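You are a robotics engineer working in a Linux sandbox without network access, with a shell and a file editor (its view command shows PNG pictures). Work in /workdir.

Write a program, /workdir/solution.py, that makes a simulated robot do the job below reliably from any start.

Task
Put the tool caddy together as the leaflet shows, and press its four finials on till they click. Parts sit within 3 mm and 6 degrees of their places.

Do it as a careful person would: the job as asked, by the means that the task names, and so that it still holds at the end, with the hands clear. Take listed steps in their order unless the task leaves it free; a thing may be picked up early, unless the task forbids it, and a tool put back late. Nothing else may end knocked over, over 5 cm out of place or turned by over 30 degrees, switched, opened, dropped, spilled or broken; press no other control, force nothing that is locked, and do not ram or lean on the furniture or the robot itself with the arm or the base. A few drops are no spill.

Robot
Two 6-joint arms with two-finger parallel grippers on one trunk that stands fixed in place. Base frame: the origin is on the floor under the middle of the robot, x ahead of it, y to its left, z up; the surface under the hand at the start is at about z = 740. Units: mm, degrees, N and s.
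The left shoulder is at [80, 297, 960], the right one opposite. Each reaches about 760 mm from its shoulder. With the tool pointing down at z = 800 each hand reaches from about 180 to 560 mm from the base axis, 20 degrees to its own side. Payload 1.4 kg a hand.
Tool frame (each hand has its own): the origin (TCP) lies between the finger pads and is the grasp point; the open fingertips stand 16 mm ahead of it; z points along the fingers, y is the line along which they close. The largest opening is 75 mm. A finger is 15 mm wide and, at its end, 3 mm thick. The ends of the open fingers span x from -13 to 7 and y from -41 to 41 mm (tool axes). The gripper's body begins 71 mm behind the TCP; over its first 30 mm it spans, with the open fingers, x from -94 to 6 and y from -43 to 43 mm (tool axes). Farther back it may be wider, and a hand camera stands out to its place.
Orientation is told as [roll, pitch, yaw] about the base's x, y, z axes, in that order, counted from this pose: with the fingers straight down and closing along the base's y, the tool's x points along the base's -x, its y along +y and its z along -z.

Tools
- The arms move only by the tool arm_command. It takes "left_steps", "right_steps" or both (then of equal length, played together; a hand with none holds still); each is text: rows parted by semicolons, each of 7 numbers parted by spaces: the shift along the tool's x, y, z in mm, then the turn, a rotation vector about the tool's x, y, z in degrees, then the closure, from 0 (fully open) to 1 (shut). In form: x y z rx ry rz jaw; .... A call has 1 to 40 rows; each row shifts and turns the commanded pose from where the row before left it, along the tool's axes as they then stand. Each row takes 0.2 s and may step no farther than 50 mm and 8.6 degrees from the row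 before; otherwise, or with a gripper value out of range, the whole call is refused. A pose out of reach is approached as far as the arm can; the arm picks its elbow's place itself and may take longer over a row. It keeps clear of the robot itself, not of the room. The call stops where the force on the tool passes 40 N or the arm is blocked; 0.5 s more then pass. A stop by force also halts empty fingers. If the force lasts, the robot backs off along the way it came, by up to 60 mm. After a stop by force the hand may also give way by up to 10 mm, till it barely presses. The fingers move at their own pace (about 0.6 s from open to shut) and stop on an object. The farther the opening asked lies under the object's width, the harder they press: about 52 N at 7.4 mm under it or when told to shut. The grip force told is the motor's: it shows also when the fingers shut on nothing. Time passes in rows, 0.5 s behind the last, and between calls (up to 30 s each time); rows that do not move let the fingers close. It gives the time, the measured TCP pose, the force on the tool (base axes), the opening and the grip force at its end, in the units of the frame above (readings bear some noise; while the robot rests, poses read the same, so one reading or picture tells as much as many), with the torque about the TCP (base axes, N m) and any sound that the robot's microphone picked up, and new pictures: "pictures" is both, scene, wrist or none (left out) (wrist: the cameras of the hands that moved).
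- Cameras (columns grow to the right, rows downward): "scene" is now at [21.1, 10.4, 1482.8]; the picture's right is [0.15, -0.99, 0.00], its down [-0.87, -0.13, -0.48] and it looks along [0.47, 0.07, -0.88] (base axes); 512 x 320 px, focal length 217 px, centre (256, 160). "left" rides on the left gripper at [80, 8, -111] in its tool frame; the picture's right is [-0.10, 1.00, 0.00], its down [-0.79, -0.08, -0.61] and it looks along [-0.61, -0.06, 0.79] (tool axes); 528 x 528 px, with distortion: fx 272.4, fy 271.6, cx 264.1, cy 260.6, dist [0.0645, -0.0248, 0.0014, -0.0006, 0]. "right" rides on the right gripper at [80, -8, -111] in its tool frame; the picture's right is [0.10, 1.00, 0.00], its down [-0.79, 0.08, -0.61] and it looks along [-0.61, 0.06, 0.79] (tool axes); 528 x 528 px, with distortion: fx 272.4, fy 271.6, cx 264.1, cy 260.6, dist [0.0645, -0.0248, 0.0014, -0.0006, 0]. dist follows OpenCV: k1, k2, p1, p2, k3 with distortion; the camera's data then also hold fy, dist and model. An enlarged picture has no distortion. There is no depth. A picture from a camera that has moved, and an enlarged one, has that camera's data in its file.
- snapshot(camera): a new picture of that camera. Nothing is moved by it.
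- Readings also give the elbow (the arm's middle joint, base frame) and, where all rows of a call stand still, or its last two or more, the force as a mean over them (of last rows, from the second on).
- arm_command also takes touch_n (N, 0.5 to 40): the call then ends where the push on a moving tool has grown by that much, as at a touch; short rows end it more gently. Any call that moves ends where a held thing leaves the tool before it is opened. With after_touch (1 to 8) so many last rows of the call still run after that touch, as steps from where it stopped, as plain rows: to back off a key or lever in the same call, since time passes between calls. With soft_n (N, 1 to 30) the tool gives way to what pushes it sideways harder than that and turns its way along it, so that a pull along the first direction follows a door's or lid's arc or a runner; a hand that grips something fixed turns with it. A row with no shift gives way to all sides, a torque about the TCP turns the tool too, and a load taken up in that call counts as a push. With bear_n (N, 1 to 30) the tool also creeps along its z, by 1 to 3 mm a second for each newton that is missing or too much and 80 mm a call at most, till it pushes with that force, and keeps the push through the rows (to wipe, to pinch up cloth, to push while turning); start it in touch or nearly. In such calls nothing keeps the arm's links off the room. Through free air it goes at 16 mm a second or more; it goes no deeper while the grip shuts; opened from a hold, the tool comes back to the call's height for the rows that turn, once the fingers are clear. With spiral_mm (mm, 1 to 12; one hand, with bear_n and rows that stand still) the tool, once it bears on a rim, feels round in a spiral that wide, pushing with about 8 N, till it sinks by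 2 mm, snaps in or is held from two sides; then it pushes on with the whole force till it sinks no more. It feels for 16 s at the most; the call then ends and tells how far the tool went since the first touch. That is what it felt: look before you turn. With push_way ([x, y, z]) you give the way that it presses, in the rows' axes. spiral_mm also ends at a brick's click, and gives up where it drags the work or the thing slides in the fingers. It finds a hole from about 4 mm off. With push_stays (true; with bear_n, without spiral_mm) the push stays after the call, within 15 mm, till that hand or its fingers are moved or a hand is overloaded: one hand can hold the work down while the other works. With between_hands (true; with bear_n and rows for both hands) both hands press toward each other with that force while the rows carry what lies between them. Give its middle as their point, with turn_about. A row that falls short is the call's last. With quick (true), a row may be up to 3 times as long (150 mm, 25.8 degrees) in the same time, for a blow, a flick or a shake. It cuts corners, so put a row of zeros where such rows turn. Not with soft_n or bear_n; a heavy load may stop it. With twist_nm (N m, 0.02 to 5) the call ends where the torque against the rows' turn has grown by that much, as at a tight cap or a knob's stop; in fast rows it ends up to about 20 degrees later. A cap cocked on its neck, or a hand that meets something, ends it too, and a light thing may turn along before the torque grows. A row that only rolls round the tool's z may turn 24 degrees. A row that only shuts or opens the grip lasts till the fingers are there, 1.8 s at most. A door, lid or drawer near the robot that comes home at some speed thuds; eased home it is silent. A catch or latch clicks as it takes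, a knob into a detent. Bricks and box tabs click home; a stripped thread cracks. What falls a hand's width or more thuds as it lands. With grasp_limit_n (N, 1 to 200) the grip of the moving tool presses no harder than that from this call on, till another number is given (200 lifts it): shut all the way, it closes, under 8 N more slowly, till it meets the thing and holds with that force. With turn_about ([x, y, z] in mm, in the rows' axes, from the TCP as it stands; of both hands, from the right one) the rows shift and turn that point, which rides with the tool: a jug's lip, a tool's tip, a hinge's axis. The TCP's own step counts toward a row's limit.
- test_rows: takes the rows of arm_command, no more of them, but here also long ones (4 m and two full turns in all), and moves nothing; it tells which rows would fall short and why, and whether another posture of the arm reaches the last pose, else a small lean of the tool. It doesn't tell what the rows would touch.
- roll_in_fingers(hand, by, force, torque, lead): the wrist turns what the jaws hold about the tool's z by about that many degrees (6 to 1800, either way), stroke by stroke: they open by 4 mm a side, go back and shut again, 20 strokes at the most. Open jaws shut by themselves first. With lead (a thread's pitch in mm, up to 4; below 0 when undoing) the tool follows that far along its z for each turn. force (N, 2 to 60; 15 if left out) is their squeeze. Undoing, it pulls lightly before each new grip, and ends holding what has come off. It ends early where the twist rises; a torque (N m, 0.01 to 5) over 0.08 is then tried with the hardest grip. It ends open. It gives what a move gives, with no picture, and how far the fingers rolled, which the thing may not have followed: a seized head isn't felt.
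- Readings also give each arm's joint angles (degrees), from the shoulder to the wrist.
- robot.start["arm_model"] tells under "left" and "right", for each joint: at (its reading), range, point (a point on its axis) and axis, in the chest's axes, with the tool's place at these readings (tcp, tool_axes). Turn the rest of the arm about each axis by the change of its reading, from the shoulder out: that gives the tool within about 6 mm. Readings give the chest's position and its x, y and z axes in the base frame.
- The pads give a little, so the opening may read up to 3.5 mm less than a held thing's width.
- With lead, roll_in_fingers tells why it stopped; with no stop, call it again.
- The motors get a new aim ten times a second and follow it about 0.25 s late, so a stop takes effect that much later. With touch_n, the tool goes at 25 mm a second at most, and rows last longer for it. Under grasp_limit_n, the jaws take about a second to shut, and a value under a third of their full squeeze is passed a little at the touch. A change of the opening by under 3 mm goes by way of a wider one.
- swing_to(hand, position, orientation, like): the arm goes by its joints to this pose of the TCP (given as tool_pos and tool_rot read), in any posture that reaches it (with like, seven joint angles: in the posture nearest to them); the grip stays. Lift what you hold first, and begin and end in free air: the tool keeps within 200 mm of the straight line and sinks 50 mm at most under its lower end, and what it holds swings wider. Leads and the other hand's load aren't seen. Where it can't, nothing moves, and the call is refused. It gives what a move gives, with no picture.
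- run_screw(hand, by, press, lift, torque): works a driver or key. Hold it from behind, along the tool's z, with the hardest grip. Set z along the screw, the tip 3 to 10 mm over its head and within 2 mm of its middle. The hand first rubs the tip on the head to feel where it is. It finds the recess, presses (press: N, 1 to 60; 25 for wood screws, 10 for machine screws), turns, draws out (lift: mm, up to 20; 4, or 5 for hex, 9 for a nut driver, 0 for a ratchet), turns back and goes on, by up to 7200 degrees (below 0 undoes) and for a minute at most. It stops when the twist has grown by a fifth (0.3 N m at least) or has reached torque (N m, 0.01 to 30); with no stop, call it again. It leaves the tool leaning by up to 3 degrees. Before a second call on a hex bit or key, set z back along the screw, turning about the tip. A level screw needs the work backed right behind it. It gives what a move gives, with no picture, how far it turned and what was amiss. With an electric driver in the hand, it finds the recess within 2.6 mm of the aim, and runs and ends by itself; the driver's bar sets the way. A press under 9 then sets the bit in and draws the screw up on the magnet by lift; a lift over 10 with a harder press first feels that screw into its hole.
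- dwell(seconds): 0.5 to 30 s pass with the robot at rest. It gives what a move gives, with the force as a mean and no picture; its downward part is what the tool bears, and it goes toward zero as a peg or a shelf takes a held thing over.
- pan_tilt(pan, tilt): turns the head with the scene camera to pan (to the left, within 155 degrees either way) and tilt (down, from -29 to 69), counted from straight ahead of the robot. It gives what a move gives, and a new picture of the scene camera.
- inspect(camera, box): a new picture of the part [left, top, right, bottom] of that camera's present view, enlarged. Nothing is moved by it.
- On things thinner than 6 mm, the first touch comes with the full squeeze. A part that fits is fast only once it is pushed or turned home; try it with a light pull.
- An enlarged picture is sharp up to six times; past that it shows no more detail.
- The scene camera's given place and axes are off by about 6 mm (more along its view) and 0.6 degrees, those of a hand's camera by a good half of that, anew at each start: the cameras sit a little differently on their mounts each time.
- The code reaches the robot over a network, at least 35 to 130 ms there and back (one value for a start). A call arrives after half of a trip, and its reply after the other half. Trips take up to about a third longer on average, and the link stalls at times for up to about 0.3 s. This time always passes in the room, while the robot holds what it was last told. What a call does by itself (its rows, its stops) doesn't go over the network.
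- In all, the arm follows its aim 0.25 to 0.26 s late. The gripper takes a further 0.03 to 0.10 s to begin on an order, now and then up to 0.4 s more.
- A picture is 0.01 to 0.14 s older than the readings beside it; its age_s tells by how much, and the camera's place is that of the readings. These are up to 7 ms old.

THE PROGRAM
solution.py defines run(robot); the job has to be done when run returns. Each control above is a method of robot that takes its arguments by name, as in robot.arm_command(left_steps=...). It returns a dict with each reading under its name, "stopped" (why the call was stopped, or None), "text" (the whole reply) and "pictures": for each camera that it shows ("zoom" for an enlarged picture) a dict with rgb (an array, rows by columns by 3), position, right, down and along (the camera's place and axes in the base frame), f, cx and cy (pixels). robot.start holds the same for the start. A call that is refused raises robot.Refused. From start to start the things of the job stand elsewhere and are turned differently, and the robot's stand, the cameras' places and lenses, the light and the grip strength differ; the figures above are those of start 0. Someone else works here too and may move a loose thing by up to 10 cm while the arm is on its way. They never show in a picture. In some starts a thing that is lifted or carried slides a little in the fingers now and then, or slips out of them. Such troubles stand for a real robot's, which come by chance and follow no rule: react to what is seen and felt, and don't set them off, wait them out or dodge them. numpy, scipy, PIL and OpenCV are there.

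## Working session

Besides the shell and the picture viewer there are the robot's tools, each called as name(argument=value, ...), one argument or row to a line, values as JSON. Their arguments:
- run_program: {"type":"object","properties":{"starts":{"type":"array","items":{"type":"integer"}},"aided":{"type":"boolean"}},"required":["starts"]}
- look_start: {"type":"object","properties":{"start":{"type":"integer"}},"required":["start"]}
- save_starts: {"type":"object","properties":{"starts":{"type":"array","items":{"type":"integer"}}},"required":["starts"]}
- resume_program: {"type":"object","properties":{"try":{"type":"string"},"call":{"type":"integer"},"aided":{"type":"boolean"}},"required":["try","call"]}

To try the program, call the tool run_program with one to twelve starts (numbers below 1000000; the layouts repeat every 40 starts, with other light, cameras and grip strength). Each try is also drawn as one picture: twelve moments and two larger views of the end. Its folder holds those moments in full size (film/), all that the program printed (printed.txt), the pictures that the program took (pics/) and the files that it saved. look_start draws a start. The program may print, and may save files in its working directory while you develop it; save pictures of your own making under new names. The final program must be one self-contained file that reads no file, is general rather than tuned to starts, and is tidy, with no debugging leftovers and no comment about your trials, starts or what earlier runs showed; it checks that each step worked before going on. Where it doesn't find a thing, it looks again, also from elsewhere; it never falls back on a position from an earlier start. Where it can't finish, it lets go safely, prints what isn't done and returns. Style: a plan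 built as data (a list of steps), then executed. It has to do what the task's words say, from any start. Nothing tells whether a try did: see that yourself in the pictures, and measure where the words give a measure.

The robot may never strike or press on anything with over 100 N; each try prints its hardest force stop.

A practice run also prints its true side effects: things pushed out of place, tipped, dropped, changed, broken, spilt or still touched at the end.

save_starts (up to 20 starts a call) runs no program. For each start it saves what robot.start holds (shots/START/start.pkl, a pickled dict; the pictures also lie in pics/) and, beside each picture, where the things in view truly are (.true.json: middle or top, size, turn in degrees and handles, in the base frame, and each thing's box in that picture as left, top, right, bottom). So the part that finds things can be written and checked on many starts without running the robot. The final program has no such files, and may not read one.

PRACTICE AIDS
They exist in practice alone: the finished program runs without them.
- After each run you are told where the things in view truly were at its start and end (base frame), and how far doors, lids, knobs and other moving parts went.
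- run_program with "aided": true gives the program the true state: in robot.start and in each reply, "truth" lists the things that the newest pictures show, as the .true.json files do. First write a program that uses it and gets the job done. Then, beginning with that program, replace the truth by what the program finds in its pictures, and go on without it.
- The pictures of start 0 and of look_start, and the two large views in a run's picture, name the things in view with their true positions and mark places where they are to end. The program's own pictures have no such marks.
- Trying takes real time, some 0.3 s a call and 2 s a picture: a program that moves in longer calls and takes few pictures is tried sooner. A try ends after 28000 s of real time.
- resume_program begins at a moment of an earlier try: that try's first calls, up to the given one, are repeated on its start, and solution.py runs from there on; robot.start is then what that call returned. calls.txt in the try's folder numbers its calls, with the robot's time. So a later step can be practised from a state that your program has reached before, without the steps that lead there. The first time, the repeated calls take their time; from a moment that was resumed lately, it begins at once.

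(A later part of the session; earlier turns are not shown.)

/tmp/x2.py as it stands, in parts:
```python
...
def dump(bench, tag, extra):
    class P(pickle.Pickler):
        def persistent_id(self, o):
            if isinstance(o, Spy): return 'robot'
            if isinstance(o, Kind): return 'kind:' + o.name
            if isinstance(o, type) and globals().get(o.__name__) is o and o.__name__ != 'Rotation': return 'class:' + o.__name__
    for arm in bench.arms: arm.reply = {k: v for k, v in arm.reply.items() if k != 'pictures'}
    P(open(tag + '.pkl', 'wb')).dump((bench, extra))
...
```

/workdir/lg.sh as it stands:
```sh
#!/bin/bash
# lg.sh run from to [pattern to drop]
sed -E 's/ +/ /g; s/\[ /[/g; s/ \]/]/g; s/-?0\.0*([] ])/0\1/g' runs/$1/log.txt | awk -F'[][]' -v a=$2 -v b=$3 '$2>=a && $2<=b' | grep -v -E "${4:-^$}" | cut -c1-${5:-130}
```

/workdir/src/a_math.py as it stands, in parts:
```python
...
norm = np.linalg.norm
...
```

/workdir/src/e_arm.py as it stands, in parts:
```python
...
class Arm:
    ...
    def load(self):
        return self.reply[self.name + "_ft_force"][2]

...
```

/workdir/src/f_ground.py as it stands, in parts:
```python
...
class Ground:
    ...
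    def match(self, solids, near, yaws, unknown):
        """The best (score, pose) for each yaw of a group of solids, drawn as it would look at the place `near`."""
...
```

```bash
cd /workdir; cat src/b_shapes.py src/f_ground.py src/d_belief.py
```

```text
# ----------------------------------------------------------------------------
# The shapes of the parts
# ----------------------------------------------------------------------------

POST_X, POST_Y, SLOT_X = 83.0, 53.0, 28.0


class Shape:
    """A rigid thing: convex blocks that hide what lies behind them, and edges to look for."""

    def __init__(self, blocks, edges=(), rounds=(), halo=0.0):
        self.blocks = [np.array(block, float) for block in blocks]
        hulls = [ConvexHull(block) for block in self.blocks]
        planes = [np.unique(hull.equations.round(6), axis=0) for hull in hulls]
        most = max(map(len, planes))
        planes = np.array([p[np.arange(most) % len(p)] for p in planes])
        self.normals, self.offsets, self.halo = planes[..., :3], -planes[..., 3], halo
        self.edges = np.array(edges, float).reshape(-1, 2, 3)
        self.rounds = rounds
        self.corners = np.concatenate(self.blocks)
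        self.middle = (self.corners.min(0) + self.corners.max(0)) / 2
        self.radius = norm(self.corners - self.middle, axis=1).max()
        wire = np.concatenate([np.linspace(a, b, int(norm(b - a) / (6 + self.radius / 25)) + 2)
                               for hull in hulls for face in hull.simplices for a, b in loop(hull.points[face])])
        self.wire = wire[np.unique((wire / 4).round(), axis=0, return_index=True)[1]]

    def distance(self, points):
        """How far points (in the shape's own frame) lie outside it, at least."""
        heights = (self.normals.reshape(-1, 3) @ points.T).reshape(self.offsets.shape + (-1,))
        return (heights - self.offsets[..., None]).max(1).min(0)

    def edges_from(self, eye):
        """The straight edges, and the outlines of the turned pieces (lists of radius, height) seen from the eye."""
        edges = [self.edges]
        for profile in self.rounds:
            points = turned(profile, 48)
            along = points.mean(0) - eye
            across = np.linalg.svd(along[None])[2][1:]
            outline = points[ConvexHull((points - eye) @ across.T / ((points - eye) @ along)[:, None]).vertices]
            kept = [outline[0]]
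            for point in outline[1:]:
                if norm(point - kept[-1]) > profile[0][0] / 4:
                    kept.append(point)
            edges.append(loop(kept))
        return np.concatenate(edges)


def box(x0, x1, y0, y1, z0, z1):
    return list(itertools.product((x0, x1), (y0, y1), (z0, z1)))


def rectangle(x0, x1, y0, y1):
    return [(x0, y0), (x1, y0), (x1, y1), (x0, y1)]


def loop(points):
    return list(zip(points, list(points[1:]) + list(points[:1])))


def upright(outline, z0, z1):
    """The edges of an outline in x and y, drawn up along z."""
    low, high = ([(x, y, z) for x, y in outline] for z in (z0, z1))
    return loop(low) + loop(high) + list(zip(low, high))


def turned(profile, sides):
    angles = np.arange(sides) * 2 * np.pi / sides
    return np.array([(r * np.cos(a), r * np.sin(a), z) for r, z in profile for a in angles])


def make_base():
    """Its origin is the middle of its top."""
    edges = upright(rectangle(-102, 102, -72, 72), -16, 0)
    for x, y in itertools.product((-POST_X, POST_X), (-POST_Y, POST_Y)):
        edges += loop([(a, b, 0) for a, b in rectangle(x - 7.5, x + 7.5, y - 7.5, y + 7.5)])
    for x in (-SLOT_X, SLOT_X):
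        edges += loop([(a, b, 0) for a, b in rectangle(x - 3.75, x + 3.75, -50.75, 50.75)])
    return Shape([box(-102, 102, -72, 72, -16, 0)], edges)


def make_post(w=10.95, g=3.65, d=5, h=70, r=4, top=81, t=6.9, foot=-13.9):
    """Its origin is the middle of its shoulder; the grooves face +x and +y."""
    outline = [(-w, -w), (w, -w), (w, -g), (d, -g), (d, g), (w, g), (w, w), (g, w), (g, d), (-g, d), (-g, w), (-w, w)]
    dowel = [(r, h), (r, top - 1), (r - 1, top)]
    blocks = [box(-w, d, -w, d, 0, h), box(-w, w, -w, -g, 0, h), box(-w, -g, -w, w, 0, h), box(g, w, g, w, 0, h),
              turned(dowel, 8), box(-t, t, -t, t, foot, 0)]
    return Shape(blocks, upright(outline, 0, h) + upright(rectangle(-t, t, -t, t), foot, 0), [dowel])


def make_board(outline, pieces, hole=()):
    """A 6 mm board from its outline and convex pieces in x and z; its origin is the middle of its lower edge."""
    edges = [edge for line in (outline, hole) for y in (-3, 3) for edge in loop([(x, y, z) for x, z in line])]
    edges += [((x, -3, z), (x, 3, z)) for x, z in outline]
    return Shape([[(x, y, z) for x, z in piece for y in (-3, 3)] for piece in pieces], edges)


def mirrored(half):
    return half + [(-x, z) for x, z in half[::-1]]


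def make_panel(half, height=69.9):
    return make_board(rectangle(-half, half, 0, height), [rectangle(-half, half, 0, height)])


def make_divider(half=49.4, height=61.8, n=3.65, floor=33, c=1.5):
    side = [(half, 0), (half, height), (n + c, height), (n, height - c)]
    sides = [[(s * x, z) for x, z in side + [(n, 0)]] for s in (1, -1)]
    return make_board(mirrored(side + [(n, floor)]), sides + [rectangle(-n, n, 0, floor)])


def make_handle(half=79, z1=70.3, x2=56.8, z2=110.9, x3=50.2, z3=118.3, x4=38.2, top=122,
                n=3.75, nz=27, hx=30.5, h0=84.7, h1=105):
    rim = [(half, 0), (half, z1), (x2, z2), (x3, z3), (x4, top)]
    foot = [(SLOT_X - n, 0), (SLOT_X - n, nz), (SLOT_X + n, nz), (SLOT_X + n, 0)]
    r, middle = (h1 - h0) / 2, (h1 + h0) / 2
    hole = [(hx + r * np.sin(a), middle - r * np.cos(a)) for a in np.linspace(0, np.pi, 7)]
    sides = [[(s * x, z) for x, z in rim[:4] + [(hx + r, z3), (hx + r, 0)]] for s in (1, -1)]
    middles = [rectangle(-hx - r, hx + r, nz, h0), rectangle(-x4, x4, h1, top), rectangle(n - SLOT_X, SLOT_X - n, 0, nz)]
    return make_board(mirrored(foot + rim), sides + middles, mirrored(hole))


def make_rack(half_x, half_y, slots=()):
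    """Its origin is the middle of its top."""
    rims = [((-half_x, y + side, 0), (half_x, y + side, 0)) for y in slots for side in (-3.75, 3.75)]
    return Shape([box(-half_x, half_x, -half_y, half_y, -20, 0)],
                 upright(rectangle(-half_x, half_x, -half_y, half_y), -20, 0) + rims)


def make_finial():
    """Its origin is the middle of its foot."""
    bead = [(12.5, 0), (13, 1.5), (13, 7.8), (11, 8.5)]
    dome = [(11 * np.cos(a), 14 + 11 * np.sin(a)) for a in np.radians(np.arange(-30, 90, 12))]
    blocks = [turned(bead, 12) * (0.98, 0.98, 1), turned(dome[::2], 8) * (0.96, 0.96, 1)]
    return Shape(blocks, loop(turned([(5, 0)], 10)), [bead + dome])


@functools.cache
def make_hand(opening, whole=False):
    """The gripper in the tool's frame; the whole of it has the wrist and the camera too."""
    tip = [(x, t, 16) for x in (5.5, -6.5) for t in (0, 3)]
    knee = [(x, t, -13) for x in (5.5, -33) for t in (0, 8)]
    heel = [(x, t, -44) for x in (0, -66) for t in (2, 28)]
    root = [(x, t, -71) for x in (0, -90) for t in (2, 32)]
    fingers = [[(x, s * (opening / 2 + t), z) for x, t, z in a + b]
               for s in (1, -1) for a, b in ((tip, knee), (knee, heel), (heel, root))]
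    rest = [box(-80, -8, -40, 40, -250, -101), box(-8, 103, -26, 26, -150, -102)] if whole else []
    return Shape(fingers + [box(-94, 6, -50, 50, -101, -64)] + rest, halo=0.8)


def make_open_fingers():
    """The edges of the open fingers that the hand's own camera sees."""
    lines = [[(5.23, 2.95, 14.78), (5.48, 7.84, -13.33), (-0.46, 27.95, -44.22)],
             [(5.23, -0.3, 15.18), (5.23, 3.25, 15.18)],
             [(-6.74, 0, 13.64), (-18.0, 0, 1.23), (-57.22, 3.3, -37.65)]]
    lines = [[(x, s * (37.5 + t), z) for x, t, z in line] for line in lines for s in (1, -1)]
    return Shape([box(-94, 6, -50, 50, -101, -64)], [pair for line in lines for pair in zip(line, line[1:])])


TRUNK = (Shape([box(-100, 165, -470, 470, 798, 862)]), np.eye(4))


def lowest(solid):
    return carry(solid[1], solid[0].corners)[:, 2].min()


def clearance(mine, solids, enough=30.0):
    """The least distance between some solids, each a (shape, pose), and others; `enough` if it is more."""
    least = enough
    for (a, at_a), (b, at_b) in itertools.product(mine, solids):
        if norm(carry(at_a, a.middle) - carry(at_b, b.middle)) < a.radius + b.radius + least:
            between = inv(at_b) @ at_a
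            for shape, points in ((b, carry(between, a.wire)), (a, carry(inv(between), b.wire))):
                points = points[norm(points - shape.middle, axis=1) < shape.radius + least]
                least = min(least, shape.distance(points).min()) if len(points) else least
    return least
# ----------------------------------------------------------------------------
# Finding things roughly, by colour, on a map of the table
# ----------------------------------------------------------------------------

CELL = 2.5
MAP_LOW, MAP_HIGH = np.array([100.0, -650.0]), np.array([900.0, 650.0])


def disc(mm):
    return cv2.getStructuringElement(cv2.MORPH_ELLIPSE, (2 * round(mm / CELL / 2) + 1,) * 2)


def blobs(mask):
    """The connected pieces of a mask as arrays of cells, the largest first."""
    _, labels, stats, _ = cv2.connectedComponentsWithStats(mask.astype(np.uint8))
    return [np.argwhere(labels == k) for k in (1 + np.argsort(-stats[1:, cv2.CC_STAT_AREA]))[:12]]


def filled(size, cells):
    mask = np.zeros(size, np.uint8)
    cv2.fillConvexPoly(mask, cv2.convexHull(np.round(cells[:, ::-1]).astype(np.int32)), 1)
    return mask > 0


class Ground:
    """Pictures from one place, laid onto the plane of the table as hues against the table's own."""

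    def __init__(self, views):
        self.eye = views[0].frame[:3, 3]
        self.size = tuple(((MAP_HIGH - MAP_LOW) / CELL).astype(int))
        self.everywhere = points = np.dstack([*self.places(np.indices(self.size).T).T, np.full(self.size, TABLE_Z)])
        hue, self.seen = np.zeros(self.size + (2,), np.float32), np.zeros(self.size, bool)
        for view in views:
            pixels = view.pixels(points).astype(np.float32)
            inside = view.inside(pixels, -0.5) & ((points - self.eye) @ view.frame[:3, 2] > 50)
            colour = np.log(cv2.remap(cv2.GaussianBlur(view.rgb, (0, 0), 1.0), pixels, None, cv2.INTER_LINEAR,
                                      borderMode=cv2.BORDER_REPLICATE) + 4)
            hue[inside] = (colour[..., [0, 2]] - colour[..., [1]])[inside]
            self.seen |= inside
        own = np.percentile(hue[self.seen], 25, axis=0)
        for _ in range(5):
            own = np.median(hue[self.seen & (norm(hue - own, axis=2) < 0.08)], axis=0)
        self.warmth = (hue - own)[..., 0]
        self.bare = self.seen & (self.warmth < 0.11) & ((hue - own).sum(2) < 0.095)

    @staticmethod
    def places(cells):
        return MAP_LOW + CELL * np.asarray(cells)

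    def cells(self, points):
        """Where points show on the map."""
        rays = points - self.eye
        return ((self.eye + rays * (TABLE_Z - self.eye[2]) / np.minimum(rays[:, 2:], -1))[:, :2] - MAP_LOW) / CELL

    def cover(self, solids, grow=0.0):
        mask = np.zeros(self.size, np.uint8)
        for shape, frame in solids:
            for block in shape.blocks:
                cells = np.clip(np.round(self.cells(carry(frame, block))[:, ::-1]), -5000, 5000)
                cv2.fillConvexPoly(mask, cv2.convexHull(cells.astype(np.int32)), 1)
        return cv2.dilate(mask, disc(grow)) > 0

    def wide(self, mask):
        """The cells of the large pieces of a mask."""
        pieces = blobs(cv2.morphologyEx(mask.astype(np.uint8), cv2.MORPH_OPEN, disc(30)))
        return [cells for cells in pieces if len(cells) * CELL ** 2 > 6000]

    def match(self, solids, near, yaws, unknown):
        """The best (score, pose) for each yaw of a group of solids, drawn as it would look at the place `near`."""
        picture = np.where(self.seen & ~unknown, 1.0 - 2.0 * self.bare, 0.0).astype(np.float32)
        found = []
        for yaw in yaws:
            inside = self.cover([(shape, flat(*near, 0, yaw) @ frame) for shape, frame in solids])
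            ring = (cv2.distanceTransform((~inside).astype(np.uint8), cv2.DIST_L2, 3) < 18 / CELL) & ~inside
            centre = np.round((np.asarray(near) - MAP_LOW) / CELL).astype(int)
            span = np.vstack([np.argwhere(ring), centre])
            low, high = span.min(0), span.max(0) + 1
            pattern = (inside / inside.sum() - ring / ring.sum())[low[0]:high[0], low[1]:high[1]] / 2
            scores = cv2.filter2D(picture, -1, pattern.astype(np.float32), anchor=(centre - low)[::-1].tolist(),
                                  borderType=cv2.BORDER_CONSTANT)
            best = np.unravel_index(scores.argmax(), self.size)
            found.append((scores[best], flat(*self.places(best), 0, yaw)))
        return sorted(found, key=lambda pair: -pair[0])

    def find(self, solids, unknown):
        """The likeliest (score, pose) of a group of solids, first one way round and then the other."""
        guesses = [self.match(solids, (450, y), range(0, 360, 20), unknown)[0] for y in (-280, 0, 280)]
        best = max(guesses, key=lambda pair: pair[0])[1]
        return [self.match(solids, np.clip(best[:2, 3], MAP_LOW + 1, MAP_HIGH - 3),
                           yaw_of(best) + flip + np.arange(-12, 13, 4), unknown)[0] for flip in (0, 180)]

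    def finials(self, unknown):
        """The places of the red things of a finial's size."""
        red = cv2.morphologyEx(((self.warmth > 0.75) & ~unknown).astype(np.uint8), cv2.MORPH_OPEN, disc(6))
        shrink = 1 - 12 / (self.eye[2] - TABLE_Z)
        return [self.eye[:2] + shrink * (self.places(cells.mean(0)) - self.eye[:2])
                for cells in blobs(red) if 110 < len(cells) * (CELL * shrink) ** 2 < 1500]
# ----------------------------------------------------------------------------
# What is believed about the arms, the cameras and the things, and how firmly
# ----------------------------------------------------------------------------

class Belief:
    """A Kalman filter over keyed blocks of numbers."""

    def __init__(self):
        self.slots, self.mean, self.spread = {}, np.zeros(0), np.zeros((0, 0))

    def __getitem__(self, key):
        return self.mean[self.slots[key]]

    def save(self):
        return self.mean.copy(), self.spread.copy()

    def restore(self, saved):
        self.mean, self.spread = (array.copy() for array in saved)

    def start(self, key, doubt, mean=0.0):
        if key not in self.slots:
            self.slots[key] = len(self.mean) + np.arange(len(doubt))
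            self.mean, self.spread = np.pad(self.mean, (0, len(doubt))), np.pad(self.spread, (0, len(doubt)))
        self.loosen(key, doubt, keep=0.0)
        self.mean[self.slots[key]] = mean

    def loosen(self, key, doubt, keep=1.0):
        at = self.slots[key]
        keep = np.broadcast_to(keep, at.shape)
        self.mean[at] *= keep
        self.spread[at] *= keep[:, None]
        self.spread[:, at] *= keep
        self.spread[at, at] += np.square(doubt)

    def freedom(self, cameras, body):
        """The motions that a body may have before each camera, and how the belief follows each of them."""
        at = np.concatenate([self.slots[key] for key in dict.fromkeys(sum((each.keys() for each in cameras), body.keys()))])
        backs, rates = [inv(body.frame()) @ camera.frame() for camera in cameras], []
        for k in at:
            self.mean[k] += 0.01
            changes = [back @ inv(camera.frame()) @ body.frame() for back, camera in zip(backs, cameras)]
            self.mean[k] -= 0.01
            rates.append(100 * np.ravel([(change[:3, 3], turn_of(change)) for change in changes]))
        rates, least = np.array(rates), np.diag(([0.04] * 3 + [0.02] * 3) * len(cameras)) ** 2
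        root = np.linalg.cholesky(rates.T @ self.spread[np.ix_(at, at)] @ rates + least)
        return twists_of(body.frame()) @ root.reshape(len(cameras), 6, -1), self.spread[:, at] @ rates @ inv(root).T

    def learn(self, gain, amounts, spread=None):
        self.mean += gain @ amounts
        if spread is not None:
            self.spread -= gain @ (np.eye(len(amounts)) - spread) @ gain.T


class Body:
    """A thing or a camera. It sits at `seat` on its holder, give or take a slack that the belief keeps."""

    def __init__(self, belief, name, shape=None, kind=None):
        self.belief, self.name, self.shape, self.kind = belief, name, shape, kind
        self.holder, self.seat, self.pivot, self.fitted = None, None, None, False
        self.hold, self.taken_from, self.last_seen = None, None, None

    def put(self, holder, seat, doubt, pivot=(0, 0, 0)):
        self.holder, self.seat, self.pivot = holder, seat, np.array(pivot)
        self.belief.start(self, doubt)

    def loosen(self, doubt):
        """Adds doubt along its own axes or, if it has no holder, along the room's."""
        at = self.belief.slots[self]
        root = np.kron(np.eye(2), np.eye(3) if self.holder else self.seat[:3, :3].T) * doubt
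        self.belief.spread[np.ix_(at, at)] += root @ root.T

    def local(self):
        moved, axes = self.belief[self][:3], turn(self.belief[self][3:])
        return self.seat @ pose(moved + self.pivot - axes @ self.pivot, axes)

    def frame(self):
        return self.holder.frame() @ self.local() if self.holder else self.local()

    def keys(self):
        return [self] + (self.holder.keys() if self.holder else [])

    def solid(self):
        return self.shape, self.frame()


def on_table(shift_mm, turn_deg):
    """The doubt about something that stands flat."""
    return shift_mm, shift_mm, 0, 0, 0, turn_deg


def observe(looks, body, others, along=(), least=0.5, doubt=None):
    """Fits a body, and what goes along with it, to the views of each camera; learns if the fit is good. Gives its score."""
    belief, before = body.belief, body.belief.save()
    if doubt is not None:
        body.loosen(doubt)
    for first in (True, False):
        bases, gain = belief.freedom(looks, body)
        sights = []
        for camera, basis in zip(looks, bases):
            for view in looks[camera]:
                view.frame = camera.frame()
                sights.append(Sight(view, [TRUNK] + [other.solid() for other in others], basis))
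        things = [thing.solid() for thing in (body, *along)]
        fit = fit_things(sights, things) if first else refine(sights, things, np.zeros(gain.shape[1]), (2, 2))
        if fit.score < least:
            belief.restore(before)
            break
        corners = carry(body.frame(), body.shape.corners)
        small = all(norm(carry(sight.motion(fit.amounts), corners) - corners, axis=1).max() < 2.5 for sight in sights)
        belief.learn(gain, fit.amounts, fit.spread if small or not first else None)
        if small:
            break
    return fit.score
```

```bash
cd /workdir; cat > /tmp/r2.py <<'E'
import pickle,sys,glob,re,numpy as np
rows=[]
for d in sorted(glob.glob('runs/0[23]*_start*')):
    if int(d[5:8])<24: continue
    try: L=pickle.load(open(d+'/log.pkl','rb'))
    except Exception as e: continue
    kind=None; lean=0
    for l in L['lines']:
        m=re.match(r'\[(\d+)\] (.*)',l,re.S); n=int(m[1]); t=m[2]
        if t.startswith('JOB'):
            mm=re.match(r'JOB ([a-z ]+) [-\d.]+ (left|right)',t); kind,side=mm[1],mm[2]; lean=0
        elif t.startswith(('SLIDE','TAKE UP','HAND OVER','TROUBLE')): kind=None
        elif kind and t.startswith('obs') and f' {kind} s=' in t:
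            v=re.findall(r'\[([^\]]*)\]',t); lean+=float(v[1].split()[0])
        elif t.startswith('opening') and kind and kind!='finial':
            C=L['calls']
            if n+1<len(C) and side+'_steps' in C[n][1] and side+'_steps' in C[n+1][1]:
                p=[np.array(C[k][2][side+'_tool_pos']) for k in (n-1,n,n+1)]
                rows.append((d[5:],kind,round(lean,1),round(p[1][2]-p[0][2],1),round(p[2][2]-p[1][2],1),C[n][2][side+'_ft_force'][2],C[n+1][2][side+'_ft_force'][2],round(np.linalg.norm(C[n][2][side+'_ft_torque']),2),round(np.linalg.norm(C[n+1][2][side+'_ft_torque']),2)))
            kind=None
pickle.dump(rows,open('/tmp/rows.pkl','wb'))
for k in ('post','divider','long panel','short panel','handle board'):
    R=[r for r in rows if r[1]==k]; A=np.array([r[2:] for r in R])
    print(k,len(R)); print(np.percentile(A,(0,2,10,50,90,98,100),axis=0).round(2))
print(*sorted([r for r in rows if r[1]=='handle board'],key=lambda r:-r[-1])[:12],sep='\n')
print(*sorted([r for r in rows if r[1]!='handle board'],key=lambda r:-r[-1])[:8],sep='\n')
E
python /tmp/r2.py
```

```text
post 281
[[-2.000e-01  8.700e+00  1.230e+01 -5.200e+00 -5.300e+00  3.000e-02
   5.000e-02]
 [-1.400e-01  1.076e+01  1.544e+01 -5.000e+00 -4.500e+00  6.000e-02
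   7.000e-02]
 [-1.000e-01  1.290e+01  1.850e+01 -4.400e+00 -4.200e+00  8.000e-02
   8.000e-02]
 [ 0.000e+00  1.760e+01  2.400e+01 -3.700e+00 -3.500e+00  1.100e-01
   1.000e-01]
 [ 1.000e-01  2.000e+01  2.660e+01 -3.000e+00 -2.800e+00  1.400e-01
   1.400e-01]
 [ 2.000e-01  2.182e+01  2.810e+01 -2.500e+00 -2.400e+00  1.600e-01
   1.600e-01]
 [ 4.000e-01  2.410e+01  3.020e+01 -2.100e+00 -1.700e+00  1.600e-01
   1.700e-01]]
divider 144
[[-4.000e-01  0.000e+00  1.000e-01 -5.100e+00 -4.900e+00  3.000e-02
   3.000e-02]
 [-4.000e-01  8.010e+00  2.650e+01 -4.900e+00 -4.610e+00  5.000e-02
   6.000e-02]
 [-2.000e-01  1.433e+01  3.520e+01 -4.570e+00 -4.070e+00  7.000e-02
   7.000e-02]
 [ 0.000e+00  1.775e+01  3.850e+01 -3.800e+00 -3.300e+00  1.000e-01
   1.100e-01]
 [ 2.000e-01  2.050e+01  4.117e+01 -2.930e+00 -2.700e+00  1.300e-01
   1.400e-01]
 [ 2.610e+00  2.191e+01  4.298e+01 -2.010e+00 -1.730e+00  1.600e-01
   1.500e-01]
 [ 4.200e+00  2.370e+01  4.550e+01  9.000e-01  1.000e-01  1.700e-01
   2.000e-01]]
long panel 120
[[-1.000e+00  8.100e+00  5.300e+01 -5.300e+00 -4.500e+00  3.000e-02
   5.000e-02]
 [-4.200e-01  1.130e+01  5.744e+01 -5.000e+00 -4.400e+00  5.000e-02
   5.000e-02]
 [-2.000e-01  1.380e+01  6.020e+01 -4.500e+00 -4.000e+00  7.000e-02
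   8.000e-02]
 [ 0.000e+00  1.690e+01  6.340e+01 -3.700e+00 -3.400e+00  1.000e-01
   1.100e-01]
 [ 2.000e-01  1.930e+01  6.533e+01 -3.000e+00 -2.800e+00  1.400e-01
   1.400e-01]
 [ 2.600e-01  2.273e+01  6.905e+01 -2.640e+00 -2.240e+00  1.600e-01
   1.500e-01]
 [ 4.000e-01  2.530e+01  7.010e+01 -1.000e+00 -2.200e+00  1.700e-01
   3.000e-01]]
short panel 108
[[-1.300e+00  1.340e+01  5.970e+01 -4.500e+00 -4.900e+00  5.000e-02
   5.000e-02]
 [-4.600e-01  1.631e+01  6.190e+01 -4.500e+00 -4.500e+00  5.000e-02
   6.000e-02]
 [-1.300e-01  1.750e+01  6.377e+01 -4.400e+00 -4.100e+00  7.000e-02
   8.000e-02]
 [ 0.000e+00  1.970e+01  6.610e+01 -3.800e+00 -3.400e+00  1.000e-01
   1.100e-01]
 [ 1.300e-01  2.150e+01  6.793e+01 -3.000e+00 -2.870e+00  1.300e-01
   1.400e-01]
 [ 2.000e-01  2.339e+01  6.919e+01 -2.600e+00 -2.610e+00  1.500e-01
   1.600e-01]
 [ 3.000e-01  2.450e+01  6.960e+01 -2.300e+00 -2.300e+00  1.600e-01
   1.700e-01]]
handle board 51
[[-6.80e+00  7.30e+00  9.90e+00 -4.90e+00 -5.20e+00  5.00e-02  5.00e-02]
 [-5.90e+00  8.10e+00  1.11e+01 -4.80e+00 -4.70e+00  5.00e-02  6.00e-02]
 [ 0.00e+00  1.06e+01  1.56e+01 -4.60e+00 -4.50e+00  8.00e-02  8.00e-02]
 [ 2.00e-01  1.47e+01  5.00e+01 -4.00e+00 -3.60e+00  1.20e-01  1.10e-01]
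 [ 5.00e-01  1.85e+01  5.80e+01 -3.20e+00 -2.90e+00  1.40e-01  1.50e-01]
 [ 3.30e+00  2.18e+01  5.97e+01 -2.90e+00 -2.40e+00  1.60e-01  1.70e-01]
 [ 6.00e+00  2.26e+01  6.04e+01 -2.80e+00 -2.20e+00  2.90e-01  3.40e-01]]
('032_start299', 'handle board', -5.9, np.float64(12.9), np.float64(46.0), -4.7, -5.2, np.float64(0.29), np.float64(0.34))
('024_start43', 'handle board', 0.1, np.float64(14.7), np.float64(16.1), -4.4, -4.0, np.float64(0.12), np.float64(0.17))
('025_start56', 'handle board', 0.3, np.float64(21.8), np.float64(22.4), -2.9, -3.3, np.float64(0.13), np.float64(0.17))
('024_start51', 'handle board', 0.8, np.float64(7.3), np.float64(9.9), -4.2, -4.0, np.float64(0.16), np.float64(0.16))
('026_start80', 'handle board', 3.3, np.float64(15.2), np.float64(57.3), -4.4, -3.6, np.float64(0.13), np.float64(0.15))
('032_start283', 'handle board', 0.1, np.float64(10.6), np.float64(51.0), -4.1, -4.6, np.float64(0.13), np.float64(0.15))
('032_start287', 'handle board', 0.2, np.float64(12.7), np.float64(48.8), -3.7, -4.7, np.float64(0.1), np.float64(0.15))
('025_start40', 'handle board', 0.2, np.float64(14.8), np.float64(13.0), -3.7, -4.3, np.float64(0.14), np.float64(0.14))
('026_start84', 'handle board', 0.0, np.float64(13.7), np.float64(55.5), -3.8, -2.9, np.float64(0.14), np.float64(0.14))
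('025_start46', 'handle board', 0.2, np.float64(16.3), np.float64(16.8), -2.8, -3.9, np.float64(0.13), np.float64(0.13))
('025_start82', 'handle board', 6.0, np.float64(15.9), np.float64(18.4), -3.8, -3.3, np.float64(0.08), np.float64(0.13))
('026_start85', 'handle board', 0.3, np.float64(20.9), np.float64(59.4), -3.4, -3.7, np.float64(0.11), np.float64(0.13))
('024_start48', 'long panel', -0.2, np.float64(25.1), np.float64(70.1), -1.0, -4.1, np.float64(0.07), np.float64(0.3))
('026_start128', 'divider', 0.0, np.float64(20.7), np.float64(39.7), -4.0, -3.2, np.float64(0.09), np.float64(0.2))
('024_start51', 'short panel', -0.1, np.float64(19.2), np.float64(65.7), -4.5, -3.3, np.float64(0.1), np.float64(0.17))
('025_start55', 'post', -0.1, np.float64(14.8), np.float64(21.2), -3.9, -4.1, np.float64(0.08), np.float64(0.17))
('025_start56', 'short panel', 0.1, np.float64(21.0), np.float64(67.4), -2.7, -2.8, np.float64(0.1), np.float64(0.17))
('026_start128', 'post', -0.1, np.float64(16.2), np.float64(23.1), -3.0, -2.7, np.float64(0.12), np.float64(0.17))
('032_start281', 'post', 0.1, np.float64(17.8), np.float64(24.4), -3.8, -3.4, np.float64(0.13), np.float64(0.17))
('024_start48', 'post', 0.0, np.float64(16.7), np.float64(23.0), -3.5, -4.1, np.float64(0.11), np.float64(0.16))
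```

```bash
cd /workdir; ./lg.sh 032_start282 484 512 'haul' 170; ./lg.sh 032_start282 531 556 'haul' 170
```

```text
[486] obs295 l finial s=0.85 [2.6 -3.4 -0.3] [0 0 0] 0.6s
[489] obs296 l finial s=0.82 [0.2 0.6 0] [0 0 0] 0.3s
[489] pre-grasp 0 [2.64 -0.57 0.46]
[491] down [1.92 -1.58 1.04] [-0.06 0.18 0.25]
[493] opening 23.2
[498] obs297 l base s=0.59 [-2.8 -0.2 2.] [0 0.4 0.4] 1.2s
[499] obs298 r base s=0.73 [1.8 -1.1 -0.5] [0.1 0 0.2] 1.0s
[500] obs299 r base s=0.63 [-0.2 0.2 0.1] [0 0 0] 0.8s
[500] obs300 l+r finial s=0.89 [0.5 0 2.7] [0 -0.1 0] 0.5s
[500] obs301 l+r post s=0.80 [0 -0.1 0] [0 0 -0.1] 0.5s
[500] feet 2 [0.43 0.5 56.12] held [0.51 0 2.6 0.03 -0.13 0]
[502] settled (0, 0) [-0.83 -0.98 18.39]
[504] obs302 l base s=0.51 [0.7 1.5 -1.7] [-0.1 0.2 -0.2] 2.7s
[504] obs303 l base s=0.49 [1. 1.2 -1.6] [-0.2 0.1 -0.4] 2.6s
[505] obs304 r base s=0.64 [-0.3 -0.4 -0.3] [0 0 0.1] 1.0s
[505] obs305 l+r finial s=0.77 [-0.1 0 0.1] [0 0 0] 0.6s
[505] obs306 l+r finial s=0.77 [-0.2 0 0.1] [0.1 -0.1 0] 1.1s
[505] obs307 l+r post s=0.75 [0 0 0] [0 0 -0.6] 0.5s
[505] feet 2 [1.18 0.14 19.82] held [0.28 0.03 2.77 0.07 -0.17 0]
[506] lower -7.0 [5.61 -5.11 9.76] 12.0
[507] push 14 [0.03 3.99 1.9 1.52 -1.38 0.14] [-0.9, -0.2, 13.2] [0.1, -0.03, -0.05] ['t:1020.7']
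[507] pushed [5.51 -4.05 8.58] 23.1
[508] push 22 [0.05 6.17 3.59 1.32 -1.84 0.01] [0.0, -0.8, 19.1] [0.1, 0.01, 0.01] ['t:1022.5']
[508] pushed [3.28 -0.82 6.35] 23.1
[509] push 28 [0.01 8. 4.18 1.88 -2.93 0.03] [-1.9, 1.7, 24.4] [0.11, -0.02, 0] ['t:1024.3']
[509] pushed [2.83 1.88 3.28] 22.9
[510] push 33 [0.07 8.75 5.43 1.68 -3.43 0.17] [-0.2, 0.8, 28.8] [0.11, 0.05, -0.09] ['t:1026.1']
[510] pushed [2.89 3.88 -2.98] 22.9
[511] push 37 [0.03 9.77 5.81 1.96 -3.9 0.37] [2.8, -1.0, 31.1] [0.25, 0.1, -0.03] ['t:1027.9']
[511] pushed [3.46 3.21 -10.88] 23.2
[512] eased [6.24 -1.5 2.59]
[531] obs315 h post rack s=0.78 [-0.4 -0.6 -0.1] [0 0 -1.1] 0.3s
[531] base [430.1 108.45 756.] -165.86
[531] panel rack [435.39 388.27 760] -103.8
[531] post rack [494.52 -91.93 760] -113.07
[531] finial [533.41 -317.51 740] 0.0
[531] finial [683.01 -228.46 740] 0.0
[531] finial [658.14 -140.03 740] 0.0
[531] JOB finial 12.28 left [501.83 186.78 831.58] [-2.08 0 18.8] lean 10 [-83. -53. 70]
[534] obs316 l base s=0.47 [1.1 1.9 0.1] [0.2 -0.1 -0.3] 1.2s
[534] obs317 l base s=0.47 [1.1 1.9 0.1] [0.2 -0.1 -0.4] 1.5s
[535] obs318 r base s=0.65 [-1.3 1.4 0.7] [0 0.1 0] 0.9s
[535] obs319 l+r finial s=0.41 [-0.3 0 0] [0.1 0.7 0] 0.3s
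[535] obs320 l+r finial s=0.56 [-3.8 -0.1 0.7] [2.7 -2.3 0.3] 0.7s
[538] obs321 l base s=0.49 [0.8 -1.4 0] [-0.1 -0.2 -0.8] 1.2s
[538] obs322 l base s=0.47 [-0.1 -0.1 -0.8] [-0.1 0 -0.1] 1.7s
[539] obs323 r base s=0.63 [-0.1 0 -0.2] [0 0 0.5] 0.8s
[539] obs324 l+r finial s=0.45 [0.2 0.1 0] [0.2 -0.7 0.2] 0.4s
[539] obs325 l+r finial s=0.48 [0.5 0.2 0.1] [-0.2 -2.9 0.1] 0.5s
[539] pre-grasp 0 [1.21 0.71 1.33]
[540] down [0.07 0.13 -1.9] [0.04 0.17 -0.41]
[542] opening 26.9
[546] obs326 l base s=0.55 [-2.2 -2.4 1.8] [0.1 0.3 0.7] 1.0s
[547] obs327 r base s=0.72 [0.3 0.3 -0.2] [0 0 -0.1] 0.6s
[548] obs328 r base s=0.62 [-0.1 0.7 0.3] [0 0 -0.2] 0.8s
[548] obs329 l+r finial s=0.35 [0 0 0] [0 0 0] 0.4s
[548] obs330 l+r finial s=0.36 [0 0 0] [0 0 0] 0.8s
[548] obs331 l+r post s=0.80 [0.1 0 0] [0 0 0.2] 0.5s
[548] feet 2 [-2.92 -0.54 51.26] held [0 0 0 0 0 0]
[550] settled (0, 0) [0.88 0.42 18.53]
[552] obs332 l base s=0.51 [1. 2.1 -1.7] [0 -0.1 -0.3] 2.5s
[552] obs333 l base s=0.51 [1. 2.1 -1.7] [0 -0.1 -0.3] 2.5s
[553] obs334 r base s=0.63 [0.2 -0.7 0] [0 0 0.1] 0.8s
[553] obs335 l+r finial s=0.28 [0 0 0] [0 0 0] 1.0s
[553] obs336 l+r finial s=0.30 [0 0 0] [0 0 0] 1.4s
[553] obs337 l+r post s=0.74 [0.1 0 0] [0.1 0 1.1] 0.5s
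[553] feet 2 [3.4 1.77 20.69] held [0 0 0 0 0 0]
[555] settled (0, 0) [0.97 -0.65 18.79]
[555] TROUBLE the finial has slipped out 
```

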